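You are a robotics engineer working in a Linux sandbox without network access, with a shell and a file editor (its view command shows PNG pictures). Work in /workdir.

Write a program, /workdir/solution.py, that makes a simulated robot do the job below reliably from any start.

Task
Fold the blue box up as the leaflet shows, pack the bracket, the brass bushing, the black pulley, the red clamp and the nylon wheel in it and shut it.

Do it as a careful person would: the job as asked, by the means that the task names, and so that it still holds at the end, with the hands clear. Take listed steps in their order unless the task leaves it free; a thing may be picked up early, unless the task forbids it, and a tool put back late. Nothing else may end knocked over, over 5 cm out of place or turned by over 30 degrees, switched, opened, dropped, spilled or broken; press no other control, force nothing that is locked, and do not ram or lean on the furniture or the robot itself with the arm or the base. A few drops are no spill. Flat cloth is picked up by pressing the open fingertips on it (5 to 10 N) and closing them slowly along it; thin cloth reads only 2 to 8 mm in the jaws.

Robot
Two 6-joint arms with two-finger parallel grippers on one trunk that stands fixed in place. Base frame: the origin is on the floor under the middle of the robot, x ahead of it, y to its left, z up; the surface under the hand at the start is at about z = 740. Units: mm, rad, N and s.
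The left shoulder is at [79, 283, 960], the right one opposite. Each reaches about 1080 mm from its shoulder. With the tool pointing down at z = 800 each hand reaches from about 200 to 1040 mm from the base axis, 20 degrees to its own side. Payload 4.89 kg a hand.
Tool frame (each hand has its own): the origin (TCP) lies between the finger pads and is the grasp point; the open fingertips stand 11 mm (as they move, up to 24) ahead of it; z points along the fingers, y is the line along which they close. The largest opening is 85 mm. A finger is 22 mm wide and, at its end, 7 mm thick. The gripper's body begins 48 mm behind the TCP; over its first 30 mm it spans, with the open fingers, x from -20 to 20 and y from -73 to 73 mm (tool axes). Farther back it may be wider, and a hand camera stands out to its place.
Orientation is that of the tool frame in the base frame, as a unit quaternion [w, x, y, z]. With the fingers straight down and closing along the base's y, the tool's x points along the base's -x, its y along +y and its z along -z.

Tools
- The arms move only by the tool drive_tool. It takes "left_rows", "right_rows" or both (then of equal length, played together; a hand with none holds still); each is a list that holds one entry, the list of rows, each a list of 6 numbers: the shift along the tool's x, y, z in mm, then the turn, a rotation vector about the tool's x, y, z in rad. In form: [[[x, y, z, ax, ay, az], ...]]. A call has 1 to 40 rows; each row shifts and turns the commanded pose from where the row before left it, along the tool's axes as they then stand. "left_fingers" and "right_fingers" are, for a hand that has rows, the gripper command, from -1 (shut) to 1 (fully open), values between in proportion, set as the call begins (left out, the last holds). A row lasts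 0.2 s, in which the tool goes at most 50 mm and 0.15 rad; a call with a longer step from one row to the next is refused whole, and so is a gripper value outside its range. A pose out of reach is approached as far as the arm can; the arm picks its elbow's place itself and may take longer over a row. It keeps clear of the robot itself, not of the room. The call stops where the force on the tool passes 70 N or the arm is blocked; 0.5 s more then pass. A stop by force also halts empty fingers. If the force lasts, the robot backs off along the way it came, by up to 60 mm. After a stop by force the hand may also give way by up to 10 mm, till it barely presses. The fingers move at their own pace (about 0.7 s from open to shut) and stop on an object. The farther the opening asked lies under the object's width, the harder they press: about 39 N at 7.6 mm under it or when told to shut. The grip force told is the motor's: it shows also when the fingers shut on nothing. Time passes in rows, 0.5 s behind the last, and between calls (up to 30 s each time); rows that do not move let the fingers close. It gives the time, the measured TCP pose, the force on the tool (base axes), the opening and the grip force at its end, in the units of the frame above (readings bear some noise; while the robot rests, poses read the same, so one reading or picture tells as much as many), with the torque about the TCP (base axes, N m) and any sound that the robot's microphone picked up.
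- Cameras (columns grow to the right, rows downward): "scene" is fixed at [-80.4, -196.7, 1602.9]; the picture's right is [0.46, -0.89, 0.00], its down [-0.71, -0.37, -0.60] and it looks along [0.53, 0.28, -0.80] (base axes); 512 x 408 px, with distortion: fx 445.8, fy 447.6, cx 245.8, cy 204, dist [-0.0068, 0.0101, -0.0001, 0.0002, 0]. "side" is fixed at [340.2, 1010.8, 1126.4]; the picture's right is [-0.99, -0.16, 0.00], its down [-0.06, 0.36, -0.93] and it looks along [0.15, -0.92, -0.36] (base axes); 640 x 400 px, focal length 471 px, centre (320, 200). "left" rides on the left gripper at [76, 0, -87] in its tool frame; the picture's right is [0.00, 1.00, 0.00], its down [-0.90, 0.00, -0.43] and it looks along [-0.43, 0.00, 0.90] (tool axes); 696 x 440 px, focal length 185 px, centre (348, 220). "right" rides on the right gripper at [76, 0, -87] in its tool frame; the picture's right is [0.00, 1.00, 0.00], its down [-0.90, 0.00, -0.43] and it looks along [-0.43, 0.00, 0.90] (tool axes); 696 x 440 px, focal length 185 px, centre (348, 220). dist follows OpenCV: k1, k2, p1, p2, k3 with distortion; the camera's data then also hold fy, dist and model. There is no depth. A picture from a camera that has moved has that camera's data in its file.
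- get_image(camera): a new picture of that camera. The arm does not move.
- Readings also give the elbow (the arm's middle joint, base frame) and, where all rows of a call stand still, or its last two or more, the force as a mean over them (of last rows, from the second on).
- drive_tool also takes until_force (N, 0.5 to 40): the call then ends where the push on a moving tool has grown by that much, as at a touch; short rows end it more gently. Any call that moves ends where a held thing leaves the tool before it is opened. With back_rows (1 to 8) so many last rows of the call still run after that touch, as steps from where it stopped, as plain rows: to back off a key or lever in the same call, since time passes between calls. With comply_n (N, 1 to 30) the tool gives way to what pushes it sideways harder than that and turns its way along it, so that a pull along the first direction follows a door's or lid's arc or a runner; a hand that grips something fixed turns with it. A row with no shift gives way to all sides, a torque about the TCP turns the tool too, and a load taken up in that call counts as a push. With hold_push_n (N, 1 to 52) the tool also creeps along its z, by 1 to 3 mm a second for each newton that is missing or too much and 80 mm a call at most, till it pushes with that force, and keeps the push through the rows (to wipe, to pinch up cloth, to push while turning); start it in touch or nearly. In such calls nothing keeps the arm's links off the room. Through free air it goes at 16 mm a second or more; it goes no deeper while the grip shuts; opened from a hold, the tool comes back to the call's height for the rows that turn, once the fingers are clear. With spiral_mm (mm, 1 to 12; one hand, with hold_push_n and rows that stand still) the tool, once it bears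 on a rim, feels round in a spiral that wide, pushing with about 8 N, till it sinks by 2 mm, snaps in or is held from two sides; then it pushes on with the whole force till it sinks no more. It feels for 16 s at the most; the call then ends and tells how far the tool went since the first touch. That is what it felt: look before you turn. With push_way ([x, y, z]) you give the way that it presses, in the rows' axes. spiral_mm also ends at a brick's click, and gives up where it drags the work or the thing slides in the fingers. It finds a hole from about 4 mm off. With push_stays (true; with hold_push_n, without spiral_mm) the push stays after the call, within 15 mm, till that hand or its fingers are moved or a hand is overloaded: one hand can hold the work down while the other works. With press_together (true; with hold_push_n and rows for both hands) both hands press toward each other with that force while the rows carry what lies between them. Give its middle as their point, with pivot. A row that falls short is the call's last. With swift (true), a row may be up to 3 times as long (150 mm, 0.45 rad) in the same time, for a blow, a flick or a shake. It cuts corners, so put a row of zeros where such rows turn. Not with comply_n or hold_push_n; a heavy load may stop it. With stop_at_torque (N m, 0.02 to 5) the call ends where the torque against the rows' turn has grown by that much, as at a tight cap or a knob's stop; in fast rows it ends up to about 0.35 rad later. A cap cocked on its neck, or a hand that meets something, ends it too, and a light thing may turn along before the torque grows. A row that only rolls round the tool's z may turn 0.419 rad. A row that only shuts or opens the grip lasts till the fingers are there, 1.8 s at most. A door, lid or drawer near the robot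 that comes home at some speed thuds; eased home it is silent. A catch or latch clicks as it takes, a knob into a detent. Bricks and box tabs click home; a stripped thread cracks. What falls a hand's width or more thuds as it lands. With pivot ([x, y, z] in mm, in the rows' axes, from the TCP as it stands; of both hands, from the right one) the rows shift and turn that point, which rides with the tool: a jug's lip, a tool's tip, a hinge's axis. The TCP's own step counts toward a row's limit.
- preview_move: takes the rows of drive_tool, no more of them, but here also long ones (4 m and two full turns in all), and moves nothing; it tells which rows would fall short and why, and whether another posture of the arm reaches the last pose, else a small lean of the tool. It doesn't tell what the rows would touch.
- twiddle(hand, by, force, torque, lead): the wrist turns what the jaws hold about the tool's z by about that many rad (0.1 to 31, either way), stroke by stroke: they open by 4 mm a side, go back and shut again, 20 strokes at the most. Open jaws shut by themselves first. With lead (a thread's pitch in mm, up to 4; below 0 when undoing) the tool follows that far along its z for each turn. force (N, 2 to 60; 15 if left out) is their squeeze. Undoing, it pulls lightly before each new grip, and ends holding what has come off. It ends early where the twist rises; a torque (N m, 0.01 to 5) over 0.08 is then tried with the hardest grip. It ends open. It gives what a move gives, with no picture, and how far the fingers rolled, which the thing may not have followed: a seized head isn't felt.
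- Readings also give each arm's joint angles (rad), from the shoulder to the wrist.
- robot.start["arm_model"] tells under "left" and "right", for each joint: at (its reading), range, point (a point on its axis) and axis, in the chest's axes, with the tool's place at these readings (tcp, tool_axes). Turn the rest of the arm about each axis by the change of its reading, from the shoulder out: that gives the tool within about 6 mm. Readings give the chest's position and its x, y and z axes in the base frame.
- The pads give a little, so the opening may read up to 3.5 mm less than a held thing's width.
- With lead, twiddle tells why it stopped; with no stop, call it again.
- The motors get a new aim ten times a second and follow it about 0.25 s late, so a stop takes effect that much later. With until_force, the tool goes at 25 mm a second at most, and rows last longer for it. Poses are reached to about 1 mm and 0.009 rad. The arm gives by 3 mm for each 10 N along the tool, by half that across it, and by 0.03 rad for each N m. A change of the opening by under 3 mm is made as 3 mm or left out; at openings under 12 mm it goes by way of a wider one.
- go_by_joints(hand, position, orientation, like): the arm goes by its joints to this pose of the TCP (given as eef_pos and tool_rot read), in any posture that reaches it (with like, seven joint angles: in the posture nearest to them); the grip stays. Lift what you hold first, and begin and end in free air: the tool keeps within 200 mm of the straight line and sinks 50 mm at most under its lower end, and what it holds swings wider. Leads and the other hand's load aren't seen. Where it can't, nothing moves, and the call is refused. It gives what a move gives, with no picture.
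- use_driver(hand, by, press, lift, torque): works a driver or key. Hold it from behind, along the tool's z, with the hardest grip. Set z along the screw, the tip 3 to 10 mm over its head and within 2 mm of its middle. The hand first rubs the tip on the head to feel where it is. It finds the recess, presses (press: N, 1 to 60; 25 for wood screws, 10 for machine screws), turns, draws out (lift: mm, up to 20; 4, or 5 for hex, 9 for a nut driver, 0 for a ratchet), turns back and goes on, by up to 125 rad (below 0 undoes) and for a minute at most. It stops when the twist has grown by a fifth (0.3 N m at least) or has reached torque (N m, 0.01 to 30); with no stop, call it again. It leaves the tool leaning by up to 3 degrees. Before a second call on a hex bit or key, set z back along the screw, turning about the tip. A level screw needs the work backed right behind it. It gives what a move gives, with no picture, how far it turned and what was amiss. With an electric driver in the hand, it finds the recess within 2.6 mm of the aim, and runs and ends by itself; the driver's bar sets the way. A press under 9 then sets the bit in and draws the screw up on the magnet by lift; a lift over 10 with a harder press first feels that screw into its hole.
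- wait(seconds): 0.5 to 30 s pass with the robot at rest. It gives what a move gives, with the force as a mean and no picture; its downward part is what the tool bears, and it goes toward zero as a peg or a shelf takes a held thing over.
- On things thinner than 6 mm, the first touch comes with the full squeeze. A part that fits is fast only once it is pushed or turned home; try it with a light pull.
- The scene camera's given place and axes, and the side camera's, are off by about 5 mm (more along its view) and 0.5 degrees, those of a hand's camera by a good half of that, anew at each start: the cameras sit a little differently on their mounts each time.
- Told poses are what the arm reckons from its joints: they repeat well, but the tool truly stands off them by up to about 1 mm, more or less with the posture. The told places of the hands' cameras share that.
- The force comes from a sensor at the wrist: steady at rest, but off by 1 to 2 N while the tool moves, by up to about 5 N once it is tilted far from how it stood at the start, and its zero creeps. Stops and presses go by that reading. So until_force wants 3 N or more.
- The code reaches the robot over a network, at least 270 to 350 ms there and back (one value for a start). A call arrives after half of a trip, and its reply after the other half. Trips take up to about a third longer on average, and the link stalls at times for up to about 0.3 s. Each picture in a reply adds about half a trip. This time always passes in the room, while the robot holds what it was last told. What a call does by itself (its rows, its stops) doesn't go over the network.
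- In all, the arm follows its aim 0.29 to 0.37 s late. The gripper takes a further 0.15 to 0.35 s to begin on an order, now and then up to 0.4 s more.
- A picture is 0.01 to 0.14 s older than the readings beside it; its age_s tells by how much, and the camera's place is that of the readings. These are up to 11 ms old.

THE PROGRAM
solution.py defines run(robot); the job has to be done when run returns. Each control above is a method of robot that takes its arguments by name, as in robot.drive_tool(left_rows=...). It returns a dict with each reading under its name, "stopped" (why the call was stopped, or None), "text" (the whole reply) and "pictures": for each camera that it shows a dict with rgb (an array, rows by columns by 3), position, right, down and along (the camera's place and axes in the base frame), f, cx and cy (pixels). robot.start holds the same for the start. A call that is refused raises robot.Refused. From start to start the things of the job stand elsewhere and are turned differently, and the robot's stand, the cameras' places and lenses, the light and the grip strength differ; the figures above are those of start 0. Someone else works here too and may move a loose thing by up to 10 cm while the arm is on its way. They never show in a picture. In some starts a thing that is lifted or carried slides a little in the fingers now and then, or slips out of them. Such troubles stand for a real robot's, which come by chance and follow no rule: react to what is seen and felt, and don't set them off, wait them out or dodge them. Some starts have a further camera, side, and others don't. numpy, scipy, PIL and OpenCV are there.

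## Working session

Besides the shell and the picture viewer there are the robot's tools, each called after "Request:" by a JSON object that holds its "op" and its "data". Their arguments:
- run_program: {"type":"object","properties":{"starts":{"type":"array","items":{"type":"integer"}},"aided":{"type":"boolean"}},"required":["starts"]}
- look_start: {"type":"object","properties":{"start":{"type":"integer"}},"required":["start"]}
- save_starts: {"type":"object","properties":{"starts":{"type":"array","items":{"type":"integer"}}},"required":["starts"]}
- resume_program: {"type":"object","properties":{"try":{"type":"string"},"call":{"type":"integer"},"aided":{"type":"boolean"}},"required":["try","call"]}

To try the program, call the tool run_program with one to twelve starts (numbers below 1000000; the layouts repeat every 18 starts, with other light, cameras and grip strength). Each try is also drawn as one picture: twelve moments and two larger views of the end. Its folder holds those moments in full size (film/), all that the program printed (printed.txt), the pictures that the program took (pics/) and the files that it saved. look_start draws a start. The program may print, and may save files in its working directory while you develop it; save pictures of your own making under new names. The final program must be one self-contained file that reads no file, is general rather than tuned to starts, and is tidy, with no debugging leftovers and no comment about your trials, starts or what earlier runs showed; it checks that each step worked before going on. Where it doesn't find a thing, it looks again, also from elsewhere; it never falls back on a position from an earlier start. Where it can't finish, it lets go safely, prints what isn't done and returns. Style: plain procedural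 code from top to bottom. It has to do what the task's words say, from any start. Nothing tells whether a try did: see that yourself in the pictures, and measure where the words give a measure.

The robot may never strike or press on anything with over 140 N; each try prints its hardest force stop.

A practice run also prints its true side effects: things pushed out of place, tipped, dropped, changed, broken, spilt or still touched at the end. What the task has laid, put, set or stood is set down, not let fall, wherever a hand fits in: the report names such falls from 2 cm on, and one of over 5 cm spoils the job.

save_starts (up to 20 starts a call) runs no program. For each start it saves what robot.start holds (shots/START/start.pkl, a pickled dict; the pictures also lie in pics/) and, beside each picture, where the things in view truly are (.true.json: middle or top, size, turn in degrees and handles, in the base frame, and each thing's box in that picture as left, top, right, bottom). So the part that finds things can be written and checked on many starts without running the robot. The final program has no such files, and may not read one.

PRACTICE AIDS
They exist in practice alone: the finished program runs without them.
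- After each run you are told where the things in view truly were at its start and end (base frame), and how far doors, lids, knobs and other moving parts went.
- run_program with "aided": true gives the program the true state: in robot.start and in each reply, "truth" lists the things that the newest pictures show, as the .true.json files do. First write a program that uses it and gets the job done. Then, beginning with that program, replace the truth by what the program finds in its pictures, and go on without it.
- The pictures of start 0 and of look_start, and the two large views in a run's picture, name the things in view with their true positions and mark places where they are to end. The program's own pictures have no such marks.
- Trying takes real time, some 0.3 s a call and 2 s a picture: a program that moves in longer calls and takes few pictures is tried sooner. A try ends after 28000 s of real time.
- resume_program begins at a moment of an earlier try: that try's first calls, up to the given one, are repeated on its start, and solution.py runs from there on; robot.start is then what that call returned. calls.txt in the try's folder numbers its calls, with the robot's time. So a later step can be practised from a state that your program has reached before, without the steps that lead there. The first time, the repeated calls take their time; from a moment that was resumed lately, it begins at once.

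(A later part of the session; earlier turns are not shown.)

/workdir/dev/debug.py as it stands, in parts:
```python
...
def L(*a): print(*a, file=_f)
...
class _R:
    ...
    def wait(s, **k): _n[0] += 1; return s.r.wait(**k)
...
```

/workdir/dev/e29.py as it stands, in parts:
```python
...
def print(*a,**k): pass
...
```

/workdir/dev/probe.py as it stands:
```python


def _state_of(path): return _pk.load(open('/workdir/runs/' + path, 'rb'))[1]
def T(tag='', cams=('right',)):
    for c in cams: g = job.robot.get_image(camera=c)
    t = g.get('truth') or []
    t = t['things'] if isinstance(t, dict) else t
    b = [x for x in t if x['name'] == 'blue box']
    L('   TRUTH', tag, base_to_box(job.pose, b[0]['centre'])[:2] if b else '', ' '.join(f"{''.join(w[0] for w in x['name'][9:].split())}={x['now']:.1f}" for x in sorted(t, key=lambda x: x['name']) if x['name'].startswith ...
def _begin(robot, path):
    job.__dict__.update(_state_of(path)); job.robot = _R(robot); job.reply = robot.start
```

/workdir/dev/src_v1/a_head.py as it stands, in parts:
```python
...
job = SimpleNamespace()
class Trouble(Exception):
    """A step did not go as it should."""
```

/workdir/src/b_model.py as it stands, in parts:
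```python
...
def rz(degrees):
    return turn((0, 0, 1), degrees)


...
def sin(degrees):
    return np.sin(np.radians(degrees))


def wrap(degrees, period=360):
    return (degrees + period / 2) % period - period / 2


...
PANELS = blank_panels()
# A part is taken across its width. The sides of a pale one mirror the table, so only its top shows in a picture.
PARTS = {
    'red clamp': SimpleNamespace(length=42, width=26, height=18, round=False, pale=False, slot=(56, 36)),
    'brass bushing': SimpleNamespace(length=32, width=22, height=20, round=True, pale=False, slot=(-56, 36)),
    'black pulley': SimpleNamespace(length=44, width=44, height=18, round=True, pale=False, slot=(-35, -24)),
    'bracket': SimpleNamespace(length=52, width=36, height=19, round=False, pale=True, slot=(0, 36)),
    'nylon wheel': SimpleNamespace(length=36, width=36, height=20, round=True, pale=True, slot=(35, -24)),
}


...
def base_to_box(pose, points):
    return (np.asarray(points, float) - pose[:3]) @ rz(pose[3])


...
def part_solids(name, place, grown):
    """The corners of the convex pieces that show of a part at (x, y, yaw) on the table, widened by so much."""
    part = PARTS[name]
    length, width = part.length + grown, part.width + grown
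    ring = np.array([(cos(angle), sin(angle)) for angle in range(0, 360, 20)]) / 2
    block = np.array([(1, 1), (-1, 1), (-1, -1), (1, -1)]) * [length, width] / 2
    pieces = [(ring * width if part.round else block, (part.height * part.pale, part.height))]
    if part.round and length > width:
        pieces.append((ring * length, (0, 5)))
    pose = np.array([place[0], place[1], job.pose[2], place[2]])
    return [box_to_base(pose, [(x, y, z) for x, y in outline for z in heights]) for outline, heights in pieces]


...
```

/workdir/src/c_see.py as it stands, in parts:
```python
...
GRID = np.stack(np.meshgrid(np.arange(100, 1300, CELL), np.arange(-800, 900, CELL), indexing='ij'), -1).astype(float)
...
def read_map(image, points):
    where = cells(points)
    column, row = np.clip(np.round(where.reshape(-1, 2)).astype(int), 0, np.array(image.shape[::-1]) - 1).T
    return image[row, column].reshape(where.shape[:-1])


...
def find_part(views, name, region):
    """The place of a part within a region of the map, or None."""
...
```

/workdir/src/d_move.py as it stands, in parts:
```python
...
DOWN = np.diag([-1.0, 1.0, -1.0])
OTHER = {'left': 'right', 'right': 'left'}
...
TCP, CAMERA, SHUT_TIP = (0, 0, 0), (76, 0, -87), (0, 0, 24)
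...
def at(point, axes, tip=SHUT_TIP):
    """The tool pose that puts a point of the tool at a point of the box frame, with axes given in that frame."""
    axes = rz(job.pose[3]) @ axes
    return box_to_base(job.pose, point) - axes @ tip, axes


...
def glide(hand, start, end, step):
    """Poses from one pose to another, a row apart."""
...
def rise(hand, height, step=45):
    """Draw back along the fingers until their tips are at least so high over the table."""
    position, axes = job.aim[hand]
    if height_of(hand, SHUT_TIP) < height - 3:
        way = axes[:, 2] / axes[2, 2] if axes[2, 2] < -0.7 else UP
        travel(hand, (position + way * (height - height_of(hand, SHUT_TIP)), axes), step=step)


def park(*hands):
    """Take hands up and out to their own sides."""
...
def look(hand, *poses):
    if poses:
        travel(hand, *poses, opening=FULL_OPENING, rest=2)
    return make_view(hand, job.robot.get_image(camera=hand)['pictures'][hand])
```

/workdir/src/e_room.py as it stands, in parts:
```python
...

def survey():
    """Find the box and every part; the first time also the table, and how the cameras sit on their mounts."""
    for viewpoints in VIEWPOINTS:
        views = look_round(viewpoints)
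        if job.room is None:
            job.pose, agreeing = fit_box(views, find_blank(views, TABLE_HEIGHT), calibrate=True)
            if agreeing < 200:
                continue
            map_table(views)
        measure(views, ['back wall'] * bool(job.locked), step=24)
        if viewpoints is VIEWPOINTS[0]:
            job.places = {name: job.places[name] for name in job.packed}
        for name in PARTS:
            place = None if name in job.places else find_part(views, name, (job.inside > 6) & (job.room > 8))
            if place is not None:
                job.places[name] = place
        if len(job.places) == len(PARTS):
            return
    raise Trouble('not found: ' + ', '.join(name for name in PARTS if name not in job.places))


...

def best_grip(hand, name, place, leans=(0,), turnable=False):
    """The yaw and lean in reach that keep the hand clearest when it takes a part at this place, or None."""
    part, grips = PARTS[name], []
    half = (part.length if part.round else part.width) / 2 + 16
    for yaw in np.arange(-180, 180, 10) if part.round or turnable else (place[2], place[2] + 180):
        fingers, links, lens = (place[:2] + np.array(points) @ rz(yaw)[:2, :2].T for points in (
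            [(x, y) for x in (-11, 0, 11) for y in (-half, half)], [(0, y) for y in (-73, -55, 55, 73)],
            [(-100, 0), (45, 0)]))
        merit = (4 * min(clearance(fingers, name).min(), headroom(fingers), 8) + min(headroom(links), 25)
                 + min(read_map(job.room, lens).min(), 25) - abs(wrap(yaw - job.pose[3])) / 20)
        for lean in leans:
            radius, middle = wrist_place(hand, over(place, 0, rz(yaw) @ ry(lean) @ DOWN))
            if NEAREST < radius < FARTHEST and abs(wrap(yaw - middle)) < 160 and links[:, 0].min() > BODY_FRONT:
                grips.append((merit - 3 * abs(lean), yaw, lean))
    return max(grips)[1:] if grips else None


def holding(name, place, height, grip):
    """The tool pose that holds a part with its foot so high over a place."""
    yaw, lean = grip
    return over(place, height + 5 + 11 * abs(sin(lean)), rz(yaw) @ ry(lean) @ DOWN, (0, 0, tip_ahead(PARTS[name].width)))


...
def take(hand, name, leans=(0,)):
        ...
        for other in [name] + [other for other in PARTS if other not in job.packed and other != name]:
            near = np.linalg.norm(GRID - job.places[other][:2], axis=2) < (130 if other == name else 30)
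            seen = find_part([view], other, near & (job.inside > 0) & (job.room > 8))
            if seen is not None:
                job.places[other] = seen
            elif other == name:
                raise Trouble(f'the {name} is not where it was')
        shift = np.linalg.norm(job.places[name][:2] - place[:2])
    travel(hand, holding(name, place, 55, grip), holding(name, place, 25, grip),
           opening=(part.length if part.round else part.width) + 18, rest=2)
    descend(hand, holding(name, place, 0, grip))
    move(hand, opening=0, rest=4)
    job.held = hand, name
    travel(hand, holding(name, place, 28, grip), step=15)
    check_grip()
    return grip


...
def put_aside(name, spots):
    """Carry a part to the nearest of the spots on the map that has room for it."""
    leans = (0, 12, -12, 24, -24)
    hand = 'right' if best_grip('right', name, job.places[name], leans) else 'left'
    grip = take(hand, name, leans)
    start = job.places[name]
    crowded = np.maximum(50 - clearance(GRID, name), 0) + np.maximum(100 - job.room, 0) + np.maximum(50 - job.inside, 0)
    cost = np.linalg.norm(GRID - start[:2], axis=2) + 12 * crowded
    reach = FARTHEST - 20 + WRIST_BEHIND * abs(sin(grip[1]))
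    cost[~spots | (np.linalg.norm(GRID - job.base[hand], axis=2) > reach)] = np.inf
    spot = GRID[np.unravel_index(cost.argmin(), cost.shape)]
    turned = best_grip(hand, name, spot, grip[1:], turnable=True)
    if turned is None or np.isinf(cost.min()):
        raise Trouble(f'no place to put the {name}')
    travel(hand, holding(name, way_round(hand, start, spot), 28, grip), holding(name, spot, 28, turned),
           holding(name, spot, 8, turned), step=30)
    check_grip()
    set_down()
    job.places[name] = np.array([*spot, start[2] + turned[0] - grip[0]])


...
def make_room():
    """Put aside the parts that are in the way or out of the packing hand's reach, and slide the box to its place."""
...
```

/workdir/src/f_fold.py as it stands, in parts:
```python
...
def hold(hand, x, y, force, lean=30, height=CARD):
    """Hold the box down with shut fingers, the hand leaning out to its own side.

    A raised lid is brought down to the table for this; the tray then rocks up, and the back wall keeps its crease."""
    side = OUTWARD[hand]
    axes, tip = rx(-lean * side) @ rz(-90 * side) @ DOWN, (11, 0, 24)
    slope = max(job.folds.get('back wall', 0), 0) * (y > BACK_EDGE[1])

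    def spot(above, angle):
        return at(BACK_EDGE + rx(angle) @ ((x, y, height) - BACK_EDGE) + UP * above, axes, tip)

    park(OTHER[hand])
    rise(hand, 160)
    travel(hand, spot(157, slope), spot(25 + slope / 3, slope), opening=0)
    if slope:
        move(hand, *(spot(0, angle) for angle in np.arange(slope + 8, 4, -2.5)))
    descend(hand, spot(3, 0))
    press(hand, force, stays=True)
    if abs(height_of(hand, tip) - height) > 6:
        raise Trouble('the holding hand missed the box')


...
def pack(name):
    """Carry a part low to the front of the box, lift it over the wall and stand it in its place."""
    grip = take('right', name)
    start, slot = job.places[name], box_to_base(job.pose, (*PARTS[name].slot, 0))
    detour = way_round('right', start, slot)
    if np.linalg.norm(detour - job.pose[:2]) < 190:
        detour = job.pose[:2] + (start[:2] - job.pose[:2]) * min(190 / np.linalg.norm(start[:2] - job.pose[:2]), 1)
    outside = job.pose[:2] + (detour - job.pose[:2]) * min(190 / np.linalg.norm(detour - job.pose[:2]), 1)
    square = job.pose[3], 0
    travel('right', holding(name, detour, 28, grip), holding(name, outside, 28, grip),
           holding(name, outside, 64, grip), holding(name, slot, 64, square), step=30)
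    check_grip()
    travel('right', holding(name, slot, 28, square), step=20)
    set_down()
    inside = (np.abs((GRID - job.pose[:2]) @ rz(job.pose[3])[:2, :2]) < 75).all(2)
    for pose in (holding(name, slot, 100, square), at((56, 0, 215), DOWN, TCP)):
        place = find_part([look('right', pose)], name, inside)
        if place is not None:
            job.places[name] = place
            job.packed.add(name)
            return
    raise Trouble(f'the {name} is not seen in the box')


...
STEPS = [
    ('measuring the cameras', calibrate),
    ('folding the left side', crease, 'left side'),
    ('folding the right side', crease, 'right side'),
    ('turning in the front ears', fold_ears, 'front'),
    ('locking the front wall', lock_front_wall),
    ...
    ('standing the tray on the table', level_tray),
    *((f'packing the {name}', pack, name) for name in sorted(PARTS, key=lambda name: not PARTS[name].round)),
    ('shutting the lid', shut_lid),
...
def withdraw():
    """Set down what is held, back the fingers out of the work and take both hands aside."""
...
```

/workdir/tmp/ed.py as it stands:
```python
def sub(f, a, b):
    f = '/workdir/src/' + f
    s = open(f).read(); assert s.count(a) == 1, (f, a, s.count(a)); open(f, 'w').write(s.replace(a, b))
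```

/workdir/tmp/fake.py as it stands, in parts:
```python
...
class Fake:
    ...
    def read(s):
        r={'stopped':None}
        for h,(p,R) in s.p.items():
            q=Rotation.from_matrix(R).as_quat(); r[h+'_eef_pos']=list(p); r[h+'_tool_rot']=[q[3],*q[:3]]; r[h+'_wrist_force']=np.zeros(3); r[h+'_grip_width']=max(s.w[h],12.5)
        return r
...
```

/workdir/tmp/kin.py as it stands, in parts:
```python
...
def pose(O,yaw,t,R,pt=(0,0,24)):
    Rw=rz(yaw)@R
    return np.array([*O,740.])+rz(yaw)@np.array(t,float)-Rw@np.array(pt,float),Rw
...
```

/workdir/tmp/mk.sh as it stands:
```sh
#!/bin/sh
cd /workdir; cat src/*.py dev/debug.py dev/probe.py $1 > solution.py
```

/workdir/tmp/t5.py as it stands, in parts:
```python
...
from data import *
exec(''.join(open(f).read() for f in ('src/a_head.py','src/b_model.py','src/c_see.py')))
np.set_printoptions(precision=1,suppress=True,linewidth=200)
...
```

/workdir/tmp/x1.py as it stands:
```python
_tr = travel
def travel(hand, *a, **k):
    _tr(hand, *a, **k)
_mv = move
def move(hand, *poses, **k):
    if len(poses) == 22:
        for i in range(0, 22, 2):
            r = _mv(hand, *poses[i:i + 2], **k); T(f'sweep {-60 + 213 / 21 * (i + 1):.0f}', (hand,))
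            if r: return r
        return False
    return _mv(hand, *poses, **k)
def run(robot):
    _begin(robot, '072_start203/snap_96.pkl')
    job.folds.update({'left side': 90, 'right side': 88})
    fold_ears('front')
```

View /workdir/runs/075_start217/film.png

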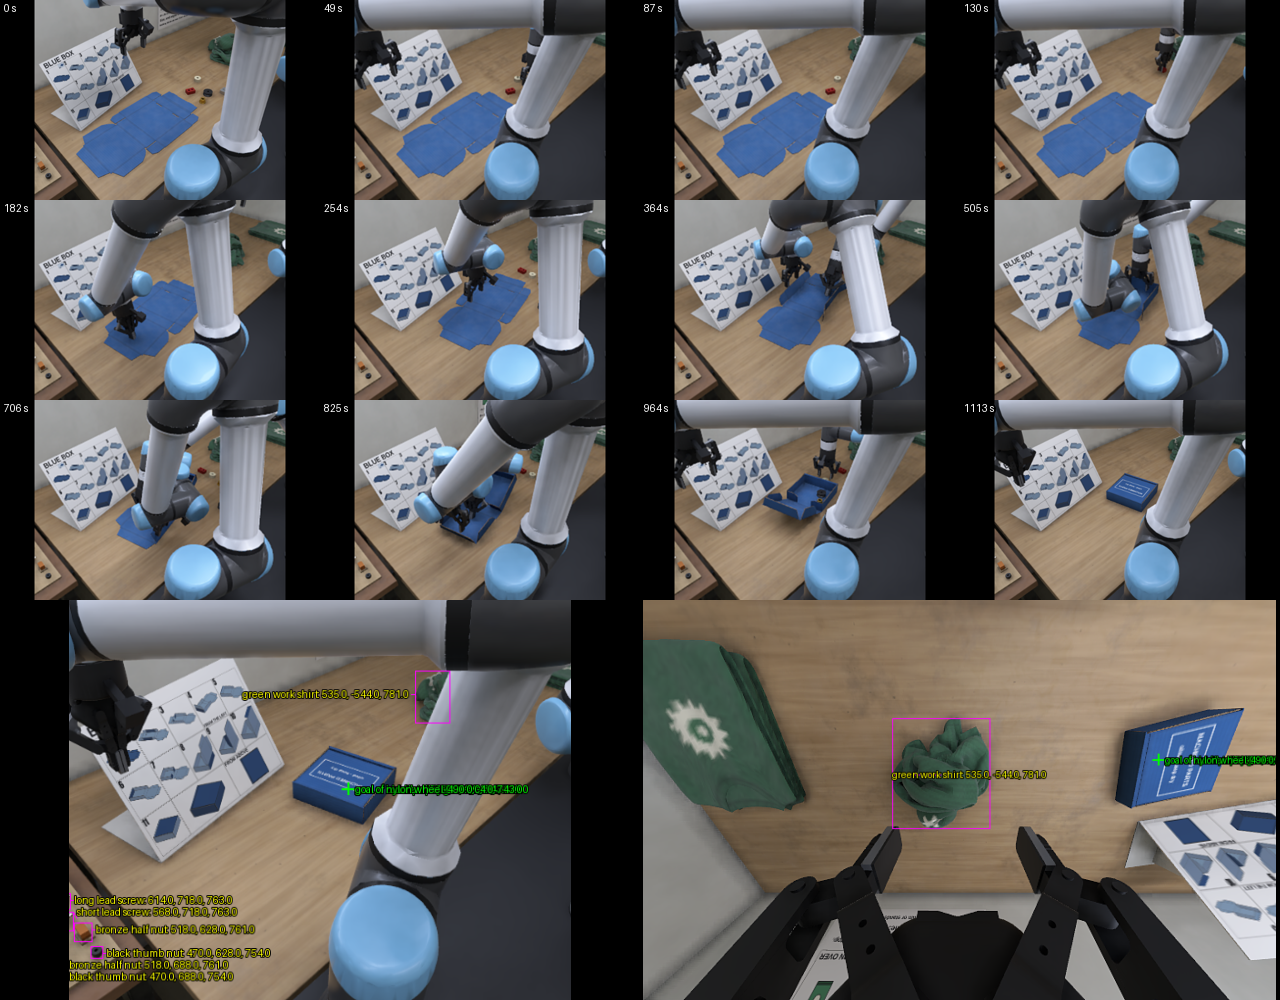

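```bash
cd /workdir && grep "STEP" runs/075_start219/log.txt; cat >> dev/probe.py <<'E'
def _loop(first, last=99):
    surveyed = True
    for number, (title, step, *arguments) in list(enumerate(STEPS))[first:last]:
        for _ in range(4):
            try:
                if not surveyed:
                    survey(); make_room(); surveyed = True
                step(*arguments); break
            except Trouble as trouble:
                print(f'While {title}: {trouble}'); L('== TROUBLE', trouble); withdraw(); surveyed = False
        else:
            print('Not done', title); return
    withdraw()
def P(tag=''):
    L('== PARTS', tag, *[f"{n}:{base_to_box(job.pose, _T[n]['centre'])} {_T[n].get('yaw')}" for n in PARTS if n in _T and (not tag or n == tag)])
E
cat > tmp/x2.py <<'E'
_drops = dict(DROPS)
_tr = travel
def travel(hand, *poses, **k):
    if job.held and len(poses) == 4 and job.held[1] in _drops:
        name = job.held[1]; y = _drops.pop(name)
        path = glide(hand, poses[2], poses[3], 5)
        i = int(np.argmin([abs(base_to_box(job.pose, p[0])[1] - y) for p in path]))
        _tr(hand, *poses[:3], path[i], step=30)
        move(hand, opening=job.reply[hand + '_grip_width'] + 12, rest=5); job.held = None
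        job.robot.wait(seconds=2)
        look(hand, at((56, -60, 200), DOWN, TCP)); P(name)
        raise Trouble('test drop')
    _tr(hand, *poses, **k)
def run(robot):
    _begin(robot, SNAP)
    _loop(11); P()
E
python - <<'E'
import json,glob
f=sorted(glob.glob('/workdir/shots/*/pics/000_right.true.json'))[0]
print(open(f).read()[:1200])
E
```

```text
== STEP 0 measuring the cameras after call 43
== STEP 1 folding the left side after call 61
== STEP 2 folding the right side after call 78
== STEP 3 turning in the front ears after call 95
== STEP 4 locking the front wall after call 116
== STEP 5 turning in the back ears after call 148
== STEP 6 raising the back wall after call 167
== STEP 7 folding the left wing after call 189
== STEP 8 folding the right wing after call 207
== STEP 9 folding the flap after call 225
== STEP 10 standing the tray on the table after call 244
== STEP 11 packing the brass bushing after call 253
== STEP 12 packing the black pulley after call 266
== STEP 13 packing the nylon wheel after call 280
== STEP 14 packing the red clamp after call 294
== STEP 15 packing the bracket after call 308
== STEP 16 shutting the lid after call 322
{"time_s": 0.0, "things": [{"name": "blue box", "centre": [477.0, 211.0, 741.0], "size": [183.0, 173.0, 3.0], "yaw": -1.0, "tilt": 0, "foot_top_z": [740.0, 743.0], "box": [523, 64, 686, 185]}, {"name": "bracket", "centre": [321.0, -49.0, 749.0], "size": [52.0, 36.0, 19.0], "yaw": -91.0, "tilt": 0, "foot_top_z": [740.0, 759.0], "box": [448, 0, 498, 27]}, {"name": "blue box inside", "top": [477.0, 213.0, 743.0], "size": [156.0, 136.0], "yaw": -1.0}, {"name": "brass bushing", "centre": [260.0, 42.0, 750.0], "size": [32.0, 32.0, 20.0], "yaw": 122.0, "tilt": 0, "foot_top_z": [740.0, 760.0]}, {"name": "black pulley", "centre":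 [518.0, -90.0, 749.0], "size": [44.0, 44.0, 18.0], "yaw": -85.0, "tilt": 0, "foot_top_z": [740.0, 758.0], "box": [406, 143, 434, 170]}, {"name": "red clamp", "centre": [452.0, -150.0, 749.0], "size": [42.0, 26.0, 18.0], "yaw": 9.0, "tilt": 0, "foot_top_z": [740.0, 758.0], "box": [380, 99, 399, 131]}, {"name": "nylon wheel", "centre": [359.0, -265.0, 750.0], "size": [36.0, 36.0, 20.0], "yaw": -138.0, "tilt": 0, "foot_top_z": [740.0, 760.0], "box": [302, 21, 329, 59]}, {"name": "box leaflet", "centre": [752.0, 205.0, 873.0], "size": [420.0, 193.0, 265.0], "yaw": -107
```

```bash
cd /workdir && sed -i "s/{_T\[n\].get('yaw')}\"/yaw {_T[n].get('yaw')} tilt {_T[n].get('tilt')}\"/" dev/probe.py && (echo "SNAP='075_start219/snap_253.pkl'; DROPS={'brass bushing': -92, 'black pulley': -76, 'nylon wheel': -90, 'red clamp': -76, 'bracket': -92}"; cat tmp/x2.py) > tmp/x1.py && tmp/mk.sh tmp/x1.py
```

```text
(no output)
```

Request:
{"op": "resume_program", "data": {"try": "075_start219", "call": 253, "aided": true}}

```text
start 219: the program ran to its end; ended at 1241 s after 211 calls; force stops 0; side effects: pk coupler was dropped, not set down; red clamp was let fall 5 cm into its place; picture: runs/076_start219/film.png
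truly, at the start (base frame, mm): blue box middle [536.0, 132.0, 741.0], turned -12.0 degrees; bracket middle [490.0, -230.0, 749.0], turned -62.0 degrees; blue box inside top [536.0, 134.0, 743.0], turned -12.0 degrees; brass bushing middle [616.0, -291.0, 750.0], turned -84.0 degrees; black pulley middle [579.0, -208.0, 749.0], turned 100.0 degrees; red clamp middle [414.0, -160.0, 749.0], turned 107.0 degrees; nylon wheel middle [361.0, -27.0, 750.0], turned 13.0 degrees; box leaflet middle [800.0, 172.0, 873.0], turned -96.0 degrees; blue box right back ear middle [672.0, 216.0, 741.0], turned to 0.0 degrees (shut 90.0, open 0.0); blue box back wall middle [559.0, 241.0, 741.0], turned to -0.0 degrees (shut 90.0, open 0.0); blue box right side middle [650.0, 108.0, 741.0], turned to 0.0 degrees (shut 90.0, open 0.0); blue box right lid wing middle [686.0, 326.0, 741.0], turned to 0.0 degrees (shut 90.0, open 0.0); blue box lid middle [581.0, 345.0, 741.0], turned to 0.0 degrees (shut 90.0, open 0.0); blue box left back ear middle [446.0, 264.0, 741.0], turned to 0.0 degrees (shut 90.0, open 0.0); blue box left side middle [422.0, 156.0, 741.0], turned to 0.0 degrees (shut 90.0, open 0.0); blue box right front ear middle [626.0, -2.0, 741.0], turned to -0.0 degrees (shut 90.0, open 0.0)
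truly, at the end (base frame, mm): blue box middle [499.0, 151.0, 741.0], turned -11.0 degrees; bracket middle [490.0, -230.0, 749.0], turned -62.0 degrees; blue box inside top [499.0, 153.0, 743.0], turned -11.0 degrees; brass bushing middle [449.0, 195.0, 753.0], turned -22.0 degrees; black pulley middle [456.0, 134.0, 752.0], turned -177.0 degrees; red clamp middle [525.0, 84.0, 756.0], turned 175.0 degrees; nylon wheel middle [528.0, 120.0, 753.0], turned 14.0 degrees; blue box lid flap middle [548.0, 411.0, 873.0], turned to 65.9 degrees (shut 90.0, open 0.0); blue box left lid wing middle [451.0, 355.0, 828.0], turned to 95.6 degrees (shut 90.0, open 0.0); blue box lid middle [536.0, 346.0, 810.0], turned to -1.2 degrees (shut 90.0, open 0.0); blue box right lid wing middle [618.0, 323.0, 828.0], turned to 95.3 degrees (shut 90.0, open 0.0); black thumb nut middle [570.0, 578.0, 754.0], turned -90.0 degrees; green work shirt middle [635.0, -594.0, 781.0], its own corners (two of the hem, then the upper outer ends) [[499.0, -550.0, 742.0], [635.0, -576.0, 741.0], [549.0, -671.0, 743.0], [565.0, -515.0, 741.0]], the middle of its top edge [774.0, -603.0, 749.0], 13% lying open; bronze half nut middle [618.0, 578.0, 761.0], turned -90.0 degrees; black thumb nut middle [570.0, 638.0, 754.0], turned -90.0 degrees; bronze half nut middle [618.0, 638.0, 761.0], turned -90.0 degrees
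truly, parts that move: blue box right back ear turns from 90 (shut) to 0 (open) degrees: 0 at the start, -46.2 to 159.7 on the way, 91.5 at the end; blue box back wall turns from 90 (shut) to 0 (open) degrees: -0 at the start, -0.1 to 37.2 on the way, 32.5 at the end; blue box right side turns from 90 (shut) to 0 (open) degrees: 0 at the start, 0 to 151.1 on the way, 91.1 at the end; blue box right lid wing turns from 90 (shut) to 0 (open) degrees: 0 at the start, 0 to 160.8 on the way, 95.3 at the end; blue box lid turns from 90 (shut) to 0 (open) degrees: 0 at the start, -1.3 to 9.7 on the way, -1.2 at the end; blue box left back ear turns from 90 (shut) to 0 (open) degrees: 0 at the start, -47.3 to 162.1 on the way, 93 at the end; blue box left side turns from 90 (shut) to 0 (open) degrees: 0 at the start, 0 to 151.4 on the way, 91.1 at the end; blue box right front ear turns from 90 (shut) to 0 (open) degrees: -0 at the start, -46.3 to 154.1 on the way, 89.6 at the end
While packing the brass bushing: test drop
While packing the black pulley: test drop
While packing the nylon wheel: test drop
While packing the red clamp: test drop
While packing the red clamp: something lies in the way of the fingers
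While packing the red clamp: not found: red clamp
While packing the red clamp: not found: red clamp
Not done packing the red clamp
```

```bash
cd /workdir && grep -E "PARTS|TROUBLE|== take|lid_angle" runs/076_start219/log.txt | cut -c1-330
```

```text
== take right brass bushing [ 617. -291.    0.]
== PARTS brass bushing brass bushing:[  32.1 -161.5   11. ] yaw -80.0 tilt 0
== TROUBLE test drop
== take right brass bushing [495. -37.   0.]
== take right black pulley [ 578.5 -207.5    0. ]
== PARTS black pulley black pulley:[  4.3 -36.8  13. ] yaw -116.0 tilt 180
== TROUBLE test drop
== take right black pulley [495.5  91.5   0. ]
== take right nylon wheel [ 344.5 -108.5    0. ]
== PARTS nylon wheel nylon wheel:[  -9.6 -224.4   11. ] yaw 13.0 tilt 0
== TROUBLE test drop
== take right nylon wheel [441. -91.   0.]
== take right red clamp [ 414. -161.  -76.]
== PARTS red clamp red clamp:[ 39.1 -58.2  17. ] yaw 175.0 tilt 90
== TROUBLE test drop
== take right red clamp [532.   61.5  -4. ]
== TROUBLE something lies in the way of the fingers
== TROUBLE not found: red clamp
== TROUBLE not found: red clamp
== PARTS  red clamp:[ 39.7 -59.6  17. ] yaw 175.0 tilt 90 brass bushing:[-55.9  35.   14. ] yaw -22.0 tilt 0 black pulley:[-37.5 -23.6  13. ] yaw -177.0 tilt 180 bracket:[  64.6 -374.6   10. ] yaw -62.0 tilt 0 nylon wheel:[ 35.8 -23.7  14. ] yaw 14.0 tilt 0
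```

```bash
cd /workdir && grep -E "== survey" runs/076_start219/log.txt | cut -c1-80; awk '/PARTS red clamp/{f=1} f' runs/076_start219/log.txt | grep -vE "PIC|look_round" | cut -c1-150 | head -30; grep -B14 "PARTS black pulley" runs/076_start219/log.txt | cut -c1-130
```

```text
== survey [496.2 126.9 739.  -11.5] err [-1.8 -1.1  0.5] true lf=66 llw=96 rfe=9
== survey [496.3 126.9 739.  -11.5] err [-1.7 -1.1  0.5] true lf=66 llw=96 rfe=9
== survey [496.1 126.8 739.  -11.4] err [-1.9 -1.2  0.6] true lf=66 llw=96 rfe=9
== survey [496.2 126.7 739.  -11.5] err [-1.8 -1.3  0.5] true lf=66 llw=96 rfe=9
== survey [497.3 150.  739.  -10.8] err [-1.7 -1.   0.2] true lf=66 llw=96 rfe=9
== survey [497.3 150.1 739.  -10.9] err [-1.7 -0.9  0.1] true lf=66 llw=96 rfe=9
== PARTS red clamp red clamp:[ 39.1 -58.2  17. ] yaw 175.0 tilt 90
== TROUBLE test drop
#135 1054s withdraw>rise R [ 55.9 -59.8 213.1] F [-1.3  0.  -0.2] w 84.8   
#136 1058s withdraw>park R [ 107.9 -617.5  328.4] F [-1.8  0.5  0.3] w 84.8   
== survey [496.2 126.7 739.  -11.5] err [-1.8 -1.3  0.5] true lf=66 llw=96 rfe=90 rlw=95 wt=90 iw=89 fw=89 rs=91 lfe=90 rbe=92 ls=91 bw=32 lbe=93 {'bl
== STEP 14 packing the red clamp after call 150
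#151 1099s pack>take>look R [ 37.1 -55.2  72.8] F [-1.4 -0.2  0.7] w 84.8   
#153 1102s pack>take>rise R [ 36.8 -55.5 113.3] F [-1.2 -0.2 -0.1] w 84.8   
#154 1104s pack>take>look R [ 48.6 -56.4  73. ] F [-1.7 -0.1  0.6] w 84.8   
#156 1107s pack>take R [ 48.8 -58.2  34.7] F [ 0.7 -1.9  4.9] w 47.9   
#157 1109s pack>take>descend R [ 48.7 -56.3  31.6] F [-2.5  0.2  3.9] w 47.9 stopped in row 3 (right hand): the force on the tool changed by as much a
== take right red clamp [532.   61.5  -4. ]
== TROUBLE something lies in the way of the fingers
#158 1110s withdraw>rise R [ 47.4 -57.7 201.5] F [-1.8 -0.5 -0.3] w 44.5   
#159 1114s withdraw>park R [ 111.  -617.2  319.2] F [-1.8  0.4  0.2] w 44.5   
== survey [497.3 150.  739.  -10.8] err [-1.7 -1.   0.2] true lf=66 llw=96 rfe=90 rlw=95 wt=92 iw=88 fw=89 rs=91 lfe=90 rbe=92 ls=91 bw=32 lbe=93 {'bl
== TROUBLE not found: red clamp
== survey [497.3 150.1 739.  -10.9] err [-1.7 -0.9  0.1] true lf=66 llw=96 rfe=90 rlw=95 wt=92 iw=88 fw=89 rs=91 lfe=90 rbe=92 ls=91 bw=32 lbe=93 {'bl
== TROUBLE not found: red clamp
== PARTS  red clamp:[ 39.7 -59.6  17. ] yaw 175.0 tilt 90 brass bushing:[-55.9  35.   14. ] yaw -22.0 tilt 0 black pulley:[-37.5 -23.6  13. ] yaw -177
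#40 PIC right pack>look
== STEP 12 packing the black pulley after call 40
#41 840s pack>take>rise R [-55.8  36.2 174.1] F [-1.  -0.1  0.3] w 85.1   
#42 844s pack>take>look R [ 148.3 -311.8   70.1] F [-1.1  0.1  0.3] w 85.1   
#43 PIC right pack>take>look
#44 847s pack>take R [ 147.7 -310.5   32. ] F [-1.1 -0.3  0.4] w 61.9   
#45 849s pack>take>descend R [ 147.2 -312.     8.5] F [-0.9 -0.5  0.5] w 61.9   
#46 851s pack>take R [ 147.2 -311.9    5.2] F [-1.2 -0.1  0.3] w 42.8   
#47 853s pack>take R [ 147.3 -311.9   32.8] F [-1.2 -0.3 -1. ] w 42.8   
== take right black pulley [ 578.5 -207.5    0. ]
#48 857s pack R [  4.  -75.3  69.9] F [-1.2 -0.   0. ] w 42.8   
#49 859s pack R [  4.1 -75.4  72. ] F [-1.3  0.2  0.5] w 54.9   
#51 864s pack>look R [ 56.7 -60.  189.4] F [-1.1  0.4 -0.6] w 85.1   
#52 PIC right pack>look
== PARTS black pulley black pulley:[  4.3 -36.8  13. ] yaw -116.0 tilt 180
```

```bash
cd /workdir && cp -r src tmp/src_075 && python - <<'E'
import sys; sys.path.insert(0,'tmp')
from ed import sub
sub('b_model.py', """# A part is taken across its width. The sides of a pale one mirror the table, so only its top shows in a picture.
PARTS = {
    'red clamp': SimpleNamespace(length=42, width=26, height=18, round=False, pale=False, slot=(56, 36)),
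    'brass bushing': SimpleNamespace(length=32, width=22, height=20, round=True, pale=False, slot=(-56, 36)),
    'black pulley': SimpleNamespace(length=44, width=44, height=18, round=True, pale=False, slot=(-35, -24)),
    'bracket': SimpleNamespace(length=52, width=36, height=19, round=False, pale=True, slot=(0, 36)),
    'nylon wheel': SimpleNamespace(length=36, width=36, height=20, round=True, pale=True, slot=(35, -24)),
}
""", """# The back row of the box is packed first. The sides of a pale part mirror the table, so only its top shows.
PARTS = {
    'bracket': SimpleNamespace(length=52, width=36, height=19, round=False, pale=True, slot=(-48, 36)),
    'brass bushing': SimpleNamespace(length=32, width=22, height=20, round=True, pale=False, slot=(3, 36)),
    'black pulley': SimpleNamespace(length=44, width=44, height=18, round=True, pale=False, slot=(50, 36)),
    'red clamp': SimpleNamespace(length=42, width=26, height=18, round=False, pale=False, slot=(-35, -27)),
    'nylon wheel': SimpleNamespace(length=36, width=36, height=20, round=True, pale=True, slot=(35, -27)),
}
""")
sub('f_fold.py', "for name in sorted(PARTS, key=lambda name: not PARTS[name].round)),", "for name in PARTS),")
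sub('e_room.py', '''def survey():
    """Find the box and every part''', '''def find_missing(views, region):
    """Look for the parts whose places are not known. Returns whether all are known now."""
    for name in PARTS:
        place = None if name in job.places else find_part(views, name, region)
        if place is not None:
            job.places[name] = place
    return len(job.places) == len(PARTS)


def survey():
    """Find the box and every part''')
sub('e_room.py', """        for name in PARTS:
            place = None if name in job.places else find_part(views, name, (job.inside > 6) & (job.room > 8))
            if place is not None:
                job.places[name] = place
        if len(job.places) == len(PARTS):
            return
""", """        if find_missing(views, (job.inside > 6) & (job.room > 8)):
            return
        if job.locked and find_missing([look('right', at((76, 0, 240), DOWN, TCP))], near_box(150)):
            return
""")
sub('e_room.py', '''def find_missing(views, region):''', '''def near_box(distance):
    """The cells of the map within a square round the middle of the box."""
    return (np.abs((GRID - job.pose[:2]) @ rz(job.pose[3])[:2, :2]) < distance).all(2)


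def find_missing(views, region):''')
sub('f_fold.py', """    inside = (np.abs((GRID - job.pose[:2]) @ rz(job.pose[3])[:2, :2]) < 75).all(2)
""", "")
sub('f_fold.py', "find_part([look('right', pose)], name, inside)", "find_part([look('right', pose)], name, near_box(75))")
sub('e_room.py', '''def best_grip(hand, name, place, leans=(0,), turnable=False):
    """The yaw and lean in reach that keep the hand clearest when it takes a part at this place, or None."""
    part, grips = PARTS[name], []
    half = (part.length if part.round else part.width) / 2 + 16
    for yaw in np.arange(-180, 180, 10) if part.round or turnable else (place[2], place[2] + 180):
        fingers,''', '''def span(name, place, yaw):
    """How broad a part is between fingers that close at this yaw."""
    part = PARTS[name]
    return part.length if part.round or abs(sin(yaw - place[2])) > 0.1 else part.width


def best_grip(hand, name, place, leans=(0,), turnable=False):
    """The yaw and lean in reach that keep the hand clearest when it takes a part at this place, or None."""
    grips = []
    for yaw in place[2] + np.arange(-180, 180, 10 if PARTS[name].round or turnable else 90):
        half = (PARTS[name].length if turnable else span(name, place, yaw)) / 2 + 16
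        fingers,''')
sub('e_room.py', """                 + min(read_map(job.room, lens).min(), 25) - abs(wrap(yaw - job.pose[3])) / 20)""",
"""                 + min(read_map(job.room, lens).min(), 25) - abs(wrap(yaw - job.pose[3])) / 20 - half)""")
sub('e_room.py', """    part = PARTS[name]
    park(OTHER[hand])
    rise(hand, 160)
    shift""", """    park(OTHER[hand])
    rise(hand, 160)
    shift""")
sub('e_room.py', """holding(name, place, 25, grip),
           opening=(part.length if part.round else part.width) + 18, rest=2)""", """holding(name, place, 25, grip),
           opening=span(name, place, grip[0]) + 18, rest=2)""")
sub('e_room.py', """    turned = best_grip(hand, name, spot, grip[1:], turnable=True)""", """    turned = best_grip(hand, name, np.array([*spot, 0]), grip[1:], turnable=True)""")
E
(echo "SNAP='075_start219/snap_253.pkl'; DROPS={'brass bushing': -78, 'black pulley': -60, 'nylon wheel': -80, 'red clamp': -76, 'bracket': -78}"; cat tmp/x2.py) > tmp/x1.py && tmp/mk.sh tmp/x1.py
```

```text
(no output)
```

Request:
{"op": "resume_program", "data": {"try": "075_start219", "call": 253, "aided": true}}

```text
start 219: the program ran to its end; ended at 1019 s after 109 calls; force stops 0; side effects: none; picture: runs/077_start219/film.png
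truly, at the start (base frame, mm): blue box middle [536.0, 132.0, 741.0], turned -12.0 degrees; bracket middle [490.0, -230.0, 749.0], turned -62.0 degrees; blue box inside top [536.0, 134.0, 743.0], turned -12.0 degrees; brass bushing middle [616.0, -291.0, 750.0], turned -84.0 degrees; black pulley middle [579.0, -208.0, 749.0], turned 100.0 degrees; red clamp middle [414.0, -160.0, 749.0], turned 107.0 degrees; nylon wheel middle [361.0, -27.0, 750.0], turned 13.0 degrees; box leaflet middle [800.0, 172.0, 873.0], turned -96.0 degrees; blue box right back ear middle [672.0, 216.0, 741.0], turned to 0.0 degrees (shut 90.0, open 0.0); blue box back wall middle [559.0, 241.0, 741.0], turned to -0.0 degrees (shut 90.0, open 0.0); blue box right side middle [650.0, 108.0, 741.0], turned to 0.0 degrees (shut 90.0, open 0.0); blue box right lid wing middle [686.0, 326.0, 741.0], turned to 0.0 degrees (shut 90.0, open 0.0); blue box lid middle [581.0, 345.0, 741.0], turned to 0.0 degrees (shut 90.0, open 0.0); blue box left back ear middle [446.0, 264.0, 741.0], turned to 0.0 degrees (shut 90.0, open 0.0); blue box left side middle [422.0, 156.0, 741.0], turned to 0.0 degrees (shut 90.0, open 0.0); blue box right front ear middle [626.0, -2.0, 741.0], turned to -0.0 degrees (shut 90.0, open 0.0)
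truly, at the end (base frame, mm): blue box middle [498.0, 128.0, 741.0], turned -12.0 degrees; bracket middle [475.0, 50.0, 802.0], turned -38.0 degrees; blue box inside top [498.0, 130.0, 743.0], turned -12.0 degrees; brass bushing middle [616.0, -291.0, 750.0], turned -84.0 degrees; black pulley middle [579.0, -208.0, 749.0], turned 100.0 degrees; red clamp middle [414.0, -160.0, 749.0], turned 107.0 degrees; nylon wheel middle [345.0, -108.0, 750.0], turned 13.0 degrees; blue box lid flap middle [551.0, 388.0, 872.0], turned to 66.0 degrees (shut 90.0, open 0.0); blue box left lid wing middle [452.0, 332.0, 828.0], turned to 95.6 degrees (shut 90.0, open 0.0); blue box lid middle [537.0, 322.0, 810.0], turned to -1.1 degrees (shut 90.0, open 0.0); black thumb nut middle [570.0, 578.0, 754.0], turned -90.0 degrees; blue box right lid wing middle [619.0, 298.0, 828.0], turned to 95.3 degrees (shut 90.0, open 0.0); green work shirt middle [635.0, -594.0, 781.0], its own corners (two of the hem, then the upper outer ends) [[499.0, -550.0, 742.0], [635.0, -576.0, 741.0], [549.0, -671.0, 743.0], [565.0, -515.0, 741.0]], the middle of its top edge [774.0, -603.0, 749.0], 13% lying open; bronze half nut middle [618.0, 578.0, 761.0], turned -90.0 degrees; black thumb nut middle [570.0, 638.0, 754.0], turned -90.0 degrees; bronze half nut middle [618.0, 638.0, 761.0], turned -90.0 degrees
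truly, parts that move: blue box right back ear turns from 90 (shut) to 0 (open) degrees: 0 at the start, 0 to 91.5 on the way, 91.5 at the end; blue box back wall turns from 90 (shut) to 0 (open) degrees: -0 at the start, -0 to 32.2 on the way, 32.2 at the end; blue box right side turns from 90 (shut) to 0 (open) degrees: 0 at the start, 0 to 91.1 on the way, 91.1 at the end; blue box right lid wing turns from 90 (shut) to 0 (open) degrees: 0 at the start, 0 to 95.3 on the way, 95.3 at the end; blue box lid turns from 90 (shut) to 0 (open) degrees: 0 at the start, -1.1 to 0 on the way, -1.1 at the end; blue box left back ear turns from 90 (shut) to 0 (open) degrees: 0 at the start, 0 to 93 on the way, 93 at the end; blue box left side turns from 90 (shut) to 0 (open) degrees: 0 at the start, 0 to 91.1 on the way, 91.1 at the end; blue box right front ear turns from 90 (shut) to 0 (open) degrees: -0 at the start, -0 to -0 on the way, -0 at the end
While packing the bracket: test drop
While packing the bracket: not found: bracket
While packing the bracket: not found: bracket
While packing the bracket: not found: bracket
Not done packing the bracket
```

```bash
cd /workdir && grep -E "PARTS|TROUBLE|== take|lid_angle" runs/077_start219/log.txt | cut -c1-330
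```

```text
== take right bracket [ 489.5 -230.   -62. ]
== PARTS bracket bracket:[ -5.  -80.3  63. ] yaw -38.0 tilt 1
== TROUBLE test drop
== TROUBLE not found: bracket
== TROUBLE not found: bracket
== TROUBLE not found: bracket
== PARTS  bracket:[ -5.4 -79.5  63. ] yaw -38.0 tilt 1 brass bushing:[ 201.1 -385.3   11. ] yaw -84.0 tilt 0 black pulley:[ 148.2 -311.5   10. ] yaw 100.0 tilt 0 red clamp:[ -23.1 -297.5   10. ] yaw 107.0 tilt 0 nylon wheel:[-101.1 -260.4   11. ] yaw 13.0 tilt 0
```

```bash
cd /workdir && (echo "SNAP='075_start219/snap_253.pkl'; DROPS={'brass bushing': -74, 'black pulley': -92, 'nylon wheel': -72, 'red clamp': -74, 'bracket': -70}"; cat tmp/x2.py) > tmp/x1.py && tmp/mk.sh tmp/x1.py
```

```text
(no output)
```

Request:
{"op": "resume_program", "data": {"try": "075_start219", "call": 253, "aided": true}}

```text
start 219: the program ran to its end; ended at 1475 s after 300 calls; force stops 0; side effects: none; picture: runs/078_start219/film.png
truly, at the start (base frame, mm): blue box middle [536.0, 132.0, 741.0], turned -12.0 degrees; bracket middle [490.0, -230.0, 749.0], turned -62.0 degrees; blue box inside top [536.0, 134.0, 743.0], turned -12.0 degrees; brass bushing middle [616.0, -291.0, 750.0], turned -84.0 degrees; black pulley middle [579.0, -208.0, 749.0], turned 100.0 degrees; red clamp middle [414.0, -160.0, 749.0], turned 107.0 degrees; nylon wheel middle [361.0, -27.0, 750.0], turned 13.0 degrees; box leaflet middle [800.0, 172.0, 873.0], turned -96.0 degrees; blue box right back ear middle [672.0, 216.0, 741.0], turned to 0.0 degrees (shut 90.0, open 0.0); blue box back wall middle [559.0, 241.0, 741.0], turned to -0.0 degrees (shut 90.0, open 0.0); blue box right side middle [650.0, 108.0, 741.0], turned to 0.0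 degrees (shut 90.0, open 0.0); blue box right lid wing middle [686.0, 326.0, 741.0], turned to 0.0 degrees (shut 90.0, open 0.0); blue box lid middle [581.0, 345.0, 741.0], turned to 0.0 degrees (shut 90.0, open 0.0); blue box left back ear middle [446.0, 264.0, 741.0], turned to 0.0 degrees (shut 90.0, open 0.0); blue box left side middle [422.0, 156.0, 741.0], turned to 0.0 degrees (shut 90.0, open 0.0); blue box right front ear middle [626.0, -2.0, 741.0], turned to -0.0 degrees (shut 90.0, open 0.0)
truly, at the end (base frame, mm): blue box middle [461.0, 242.0, 741.0], turned -12.0 degrees; bracket middle [420.0, 291.0, 752.0], turned -99.0 degrees; blue box inside top [461.0, 244.0, 743.0], turned -12.0 degrees; brass bushing middle [502.0, 170.0, 756.0], turned 17.0 degrees; black pulley middle [516.0, 267.0, 752.0], turned 87.0 degrees; red clamp middle [417.0, 223.0, 756.0], turned -103.0 degrees; nylon wheel middle [487.0, 208.0, 753.0], turned -1.0 degrees; black thumb nut middle [570.0, 578.0, 754.0], turned -90.0 degrees; green work shirt middle [635.0, -594.0, 781.0], its own corners (two of the hem, then the upper outer ends) [[499.0, -550.0, 742.0], [635.0, -576.0, 741.0], [549.0, -671.0, 743.0], [565.0, -515.0, 741.0]], the middle of its top edge [774.0, -603.0, 749.0], 13% lying open; bronze half nut middle [618.0, 578.0, 761.0], turned -90.0 degrees; blue box back wall middle [478.0, 328.0, 766.0], turned to 87.5 degrees (shut 90.0, open 0.0); blue box left back ear middle [415.0, 336.0, 765.0], turned to 91.1 degrees (shut 90.0, open 0.0); black thumb nut middle [570.0, 638.0, 754.0], turned -90.0 degrees; blue box right back ear middle [540.0, 311.0, 765.0], turned to 91.0 degrees (shut 90.0, open 0.0); bronze half nut middle [618.0, 638.0, 761.0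], turned -90.0 degrees; blue box lid middle [462.0, 249.0, 790.0], turned to 92.7 degrees (shut 90.0, open 0.0)
truly, parts that move: blue box right back ear turns from 90 (shut) to 0 (open) degrees: 0 at the start, 0 to 91.5 on the way, 91 at the end; blue box back wall turns from 90 (shut) to 0 (open) degrees: -0 at the start, -0 to 90.6 on the way, 87.5 at the end; blue box right side turns from 90 (shut) to 0 (open) degrees: 0 at the start, 0 to 91.1 on the way, 91.1 at the end; blue box right lid wing turns from 90 (shut) to 0 (open) degrees: 0 at the start, 0 to 95.3 on the way, 95.2 at the end; blue box lid turns from 90 (shut) to 0 (open) degrees: 0 at the start, -1.4 to 92.7 on the way, 92.7 at the end; blue box left back ear turns from 90 (shut) to 0 (open) degrees: 0 at the start, 0 to 93 on the way, 91.1 at the end; blue box left side turns from 90 (shut) to 0 (open) degrees: 0 at the start, 0 to 91.1 on the way, 91.1 at the end; blue box right front ear turns from 90 (shut) to 0 (open) degrees: -0 at the start, -0 to -0 on the way, -0 at the end
While packing the bracket: test drop
While packing the bracket: something lies in the way of the fingers
While packing the brass bushing: test drop
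While packing the black pulley: test drop
While packing the red clamp: test drop
While packing the nylon wheel: test drop
While packing the nylon wheel: something lies in the way of the fingers
While packing the nylon wheel: something lies in the way of the fingers
```

```bash
cd /workdir && grep -E "PARTS|TROUBLE|== take|lid_angle" runs/078_start219/log.txt | cut -c1-330
```

```text
== take right bracket [ 489. -230.  -64.]
== PARTS bracket bracket:[ -3.1 -35.   13. ] yaw -17.0 tilt 180
== TROUBLE test drop
== take right bracket [486.  94. -16.]
== TROUBLE something lies in the way of the fingers
== take right bracket [487.5  94.  -16. ]
== take right brass bushing [ 617. -291.    0.]
== PARTS brass bushing brass bushing:[ 54.3 -62.2  17. ] yaw 17.0 tilt 103
== TROUBLE test drop
== take right brass bushing [544.  54.   0.]
== take right black pulley [ 579. -208.    0.]
== PARTS black pulley black pulley:[ 70.  -93.5  10. ] yaw 88.0 tilt 0
== TROUBLE test drop
== take right black pulley [546.5  21.    0. ]
== take right red clamp [ 414.5 -161.   -72. ]
== PARTS red clamp red clamp:[-10.8 -59.5  17. ] yaw 171.0 tilt 90
== TROUBLE test drop
== take right red clamp [445. 186.  -8.]
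== take right nylon wheel [ 344.5 -108.     0. ]
== PARTS nylon wheel nylon wheel:[  3.7 -19.9  14. ] yaw 50.0 tilt 180
== TROUBLE test drop
== take right nylon wheel [460.5 224.    0. ]
== TROUBLE something lies in the way of the fingers
== take right nylon wheel [461. 224.   0.]
== TROUBLE something lies in the way of the fingers
== take right nylon wheel [461.  224.5   0. ]
#292 1453s shut_lid>lid_angle>park>rise L [  0.1 201.4 160.5] F [ 0.4 -0.3  0.6] w 0.0   
#293 1457s shut_lid>lid_angle>park L [-33.  254.7 317.7] F [-0.4 -0.9  0.5] w 0.0   
#294 1459s shut_lid>lid_angle>rise R [ -0.  -41.7 237.5] F [-1.3  0.1  0.1] w 68.9   
#296 1466s shut_lid>lid_angle>look R [-59.7 -39.7 229.7] F [-1.5  1.   0.6] w 85.1   
#297 PIC right shut_lid>lid_angle>look
#298 1469s shut_lid>lid_angle>look R [ 90.8 -39.6 229.7] F [-1.5 -0.2  0.7] w 85.1   
#299 PIC right shut_lid>lid_angle>look
== lid_angle 93.0 [460.3 240.5 739.  -11.7] err [-0.7 -1.5  0.3] true lf=87 wt=90 fw=89 iw=90 llw=96 l=93 rlw=95 rs=91 rbe=91 ls=91 lbe=91 bw=88 lfe=90
== PARTS  bracket:[-49.7  41.3  13. ] yaw -99.0 tilt 180 brass bushing:[ 55.2 -60.5  17. ] yaw 17.0 tilt 103 black pulley:[49.2 37.3 13. ] yaw 87.0 tilt 0 red clamp:[-38.8 -25.9  17. ] yaw -103.0 tilt 90 nylon wheel:[ 32.8 -26.4  14. ] yaw -1.0 tilt 180
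```

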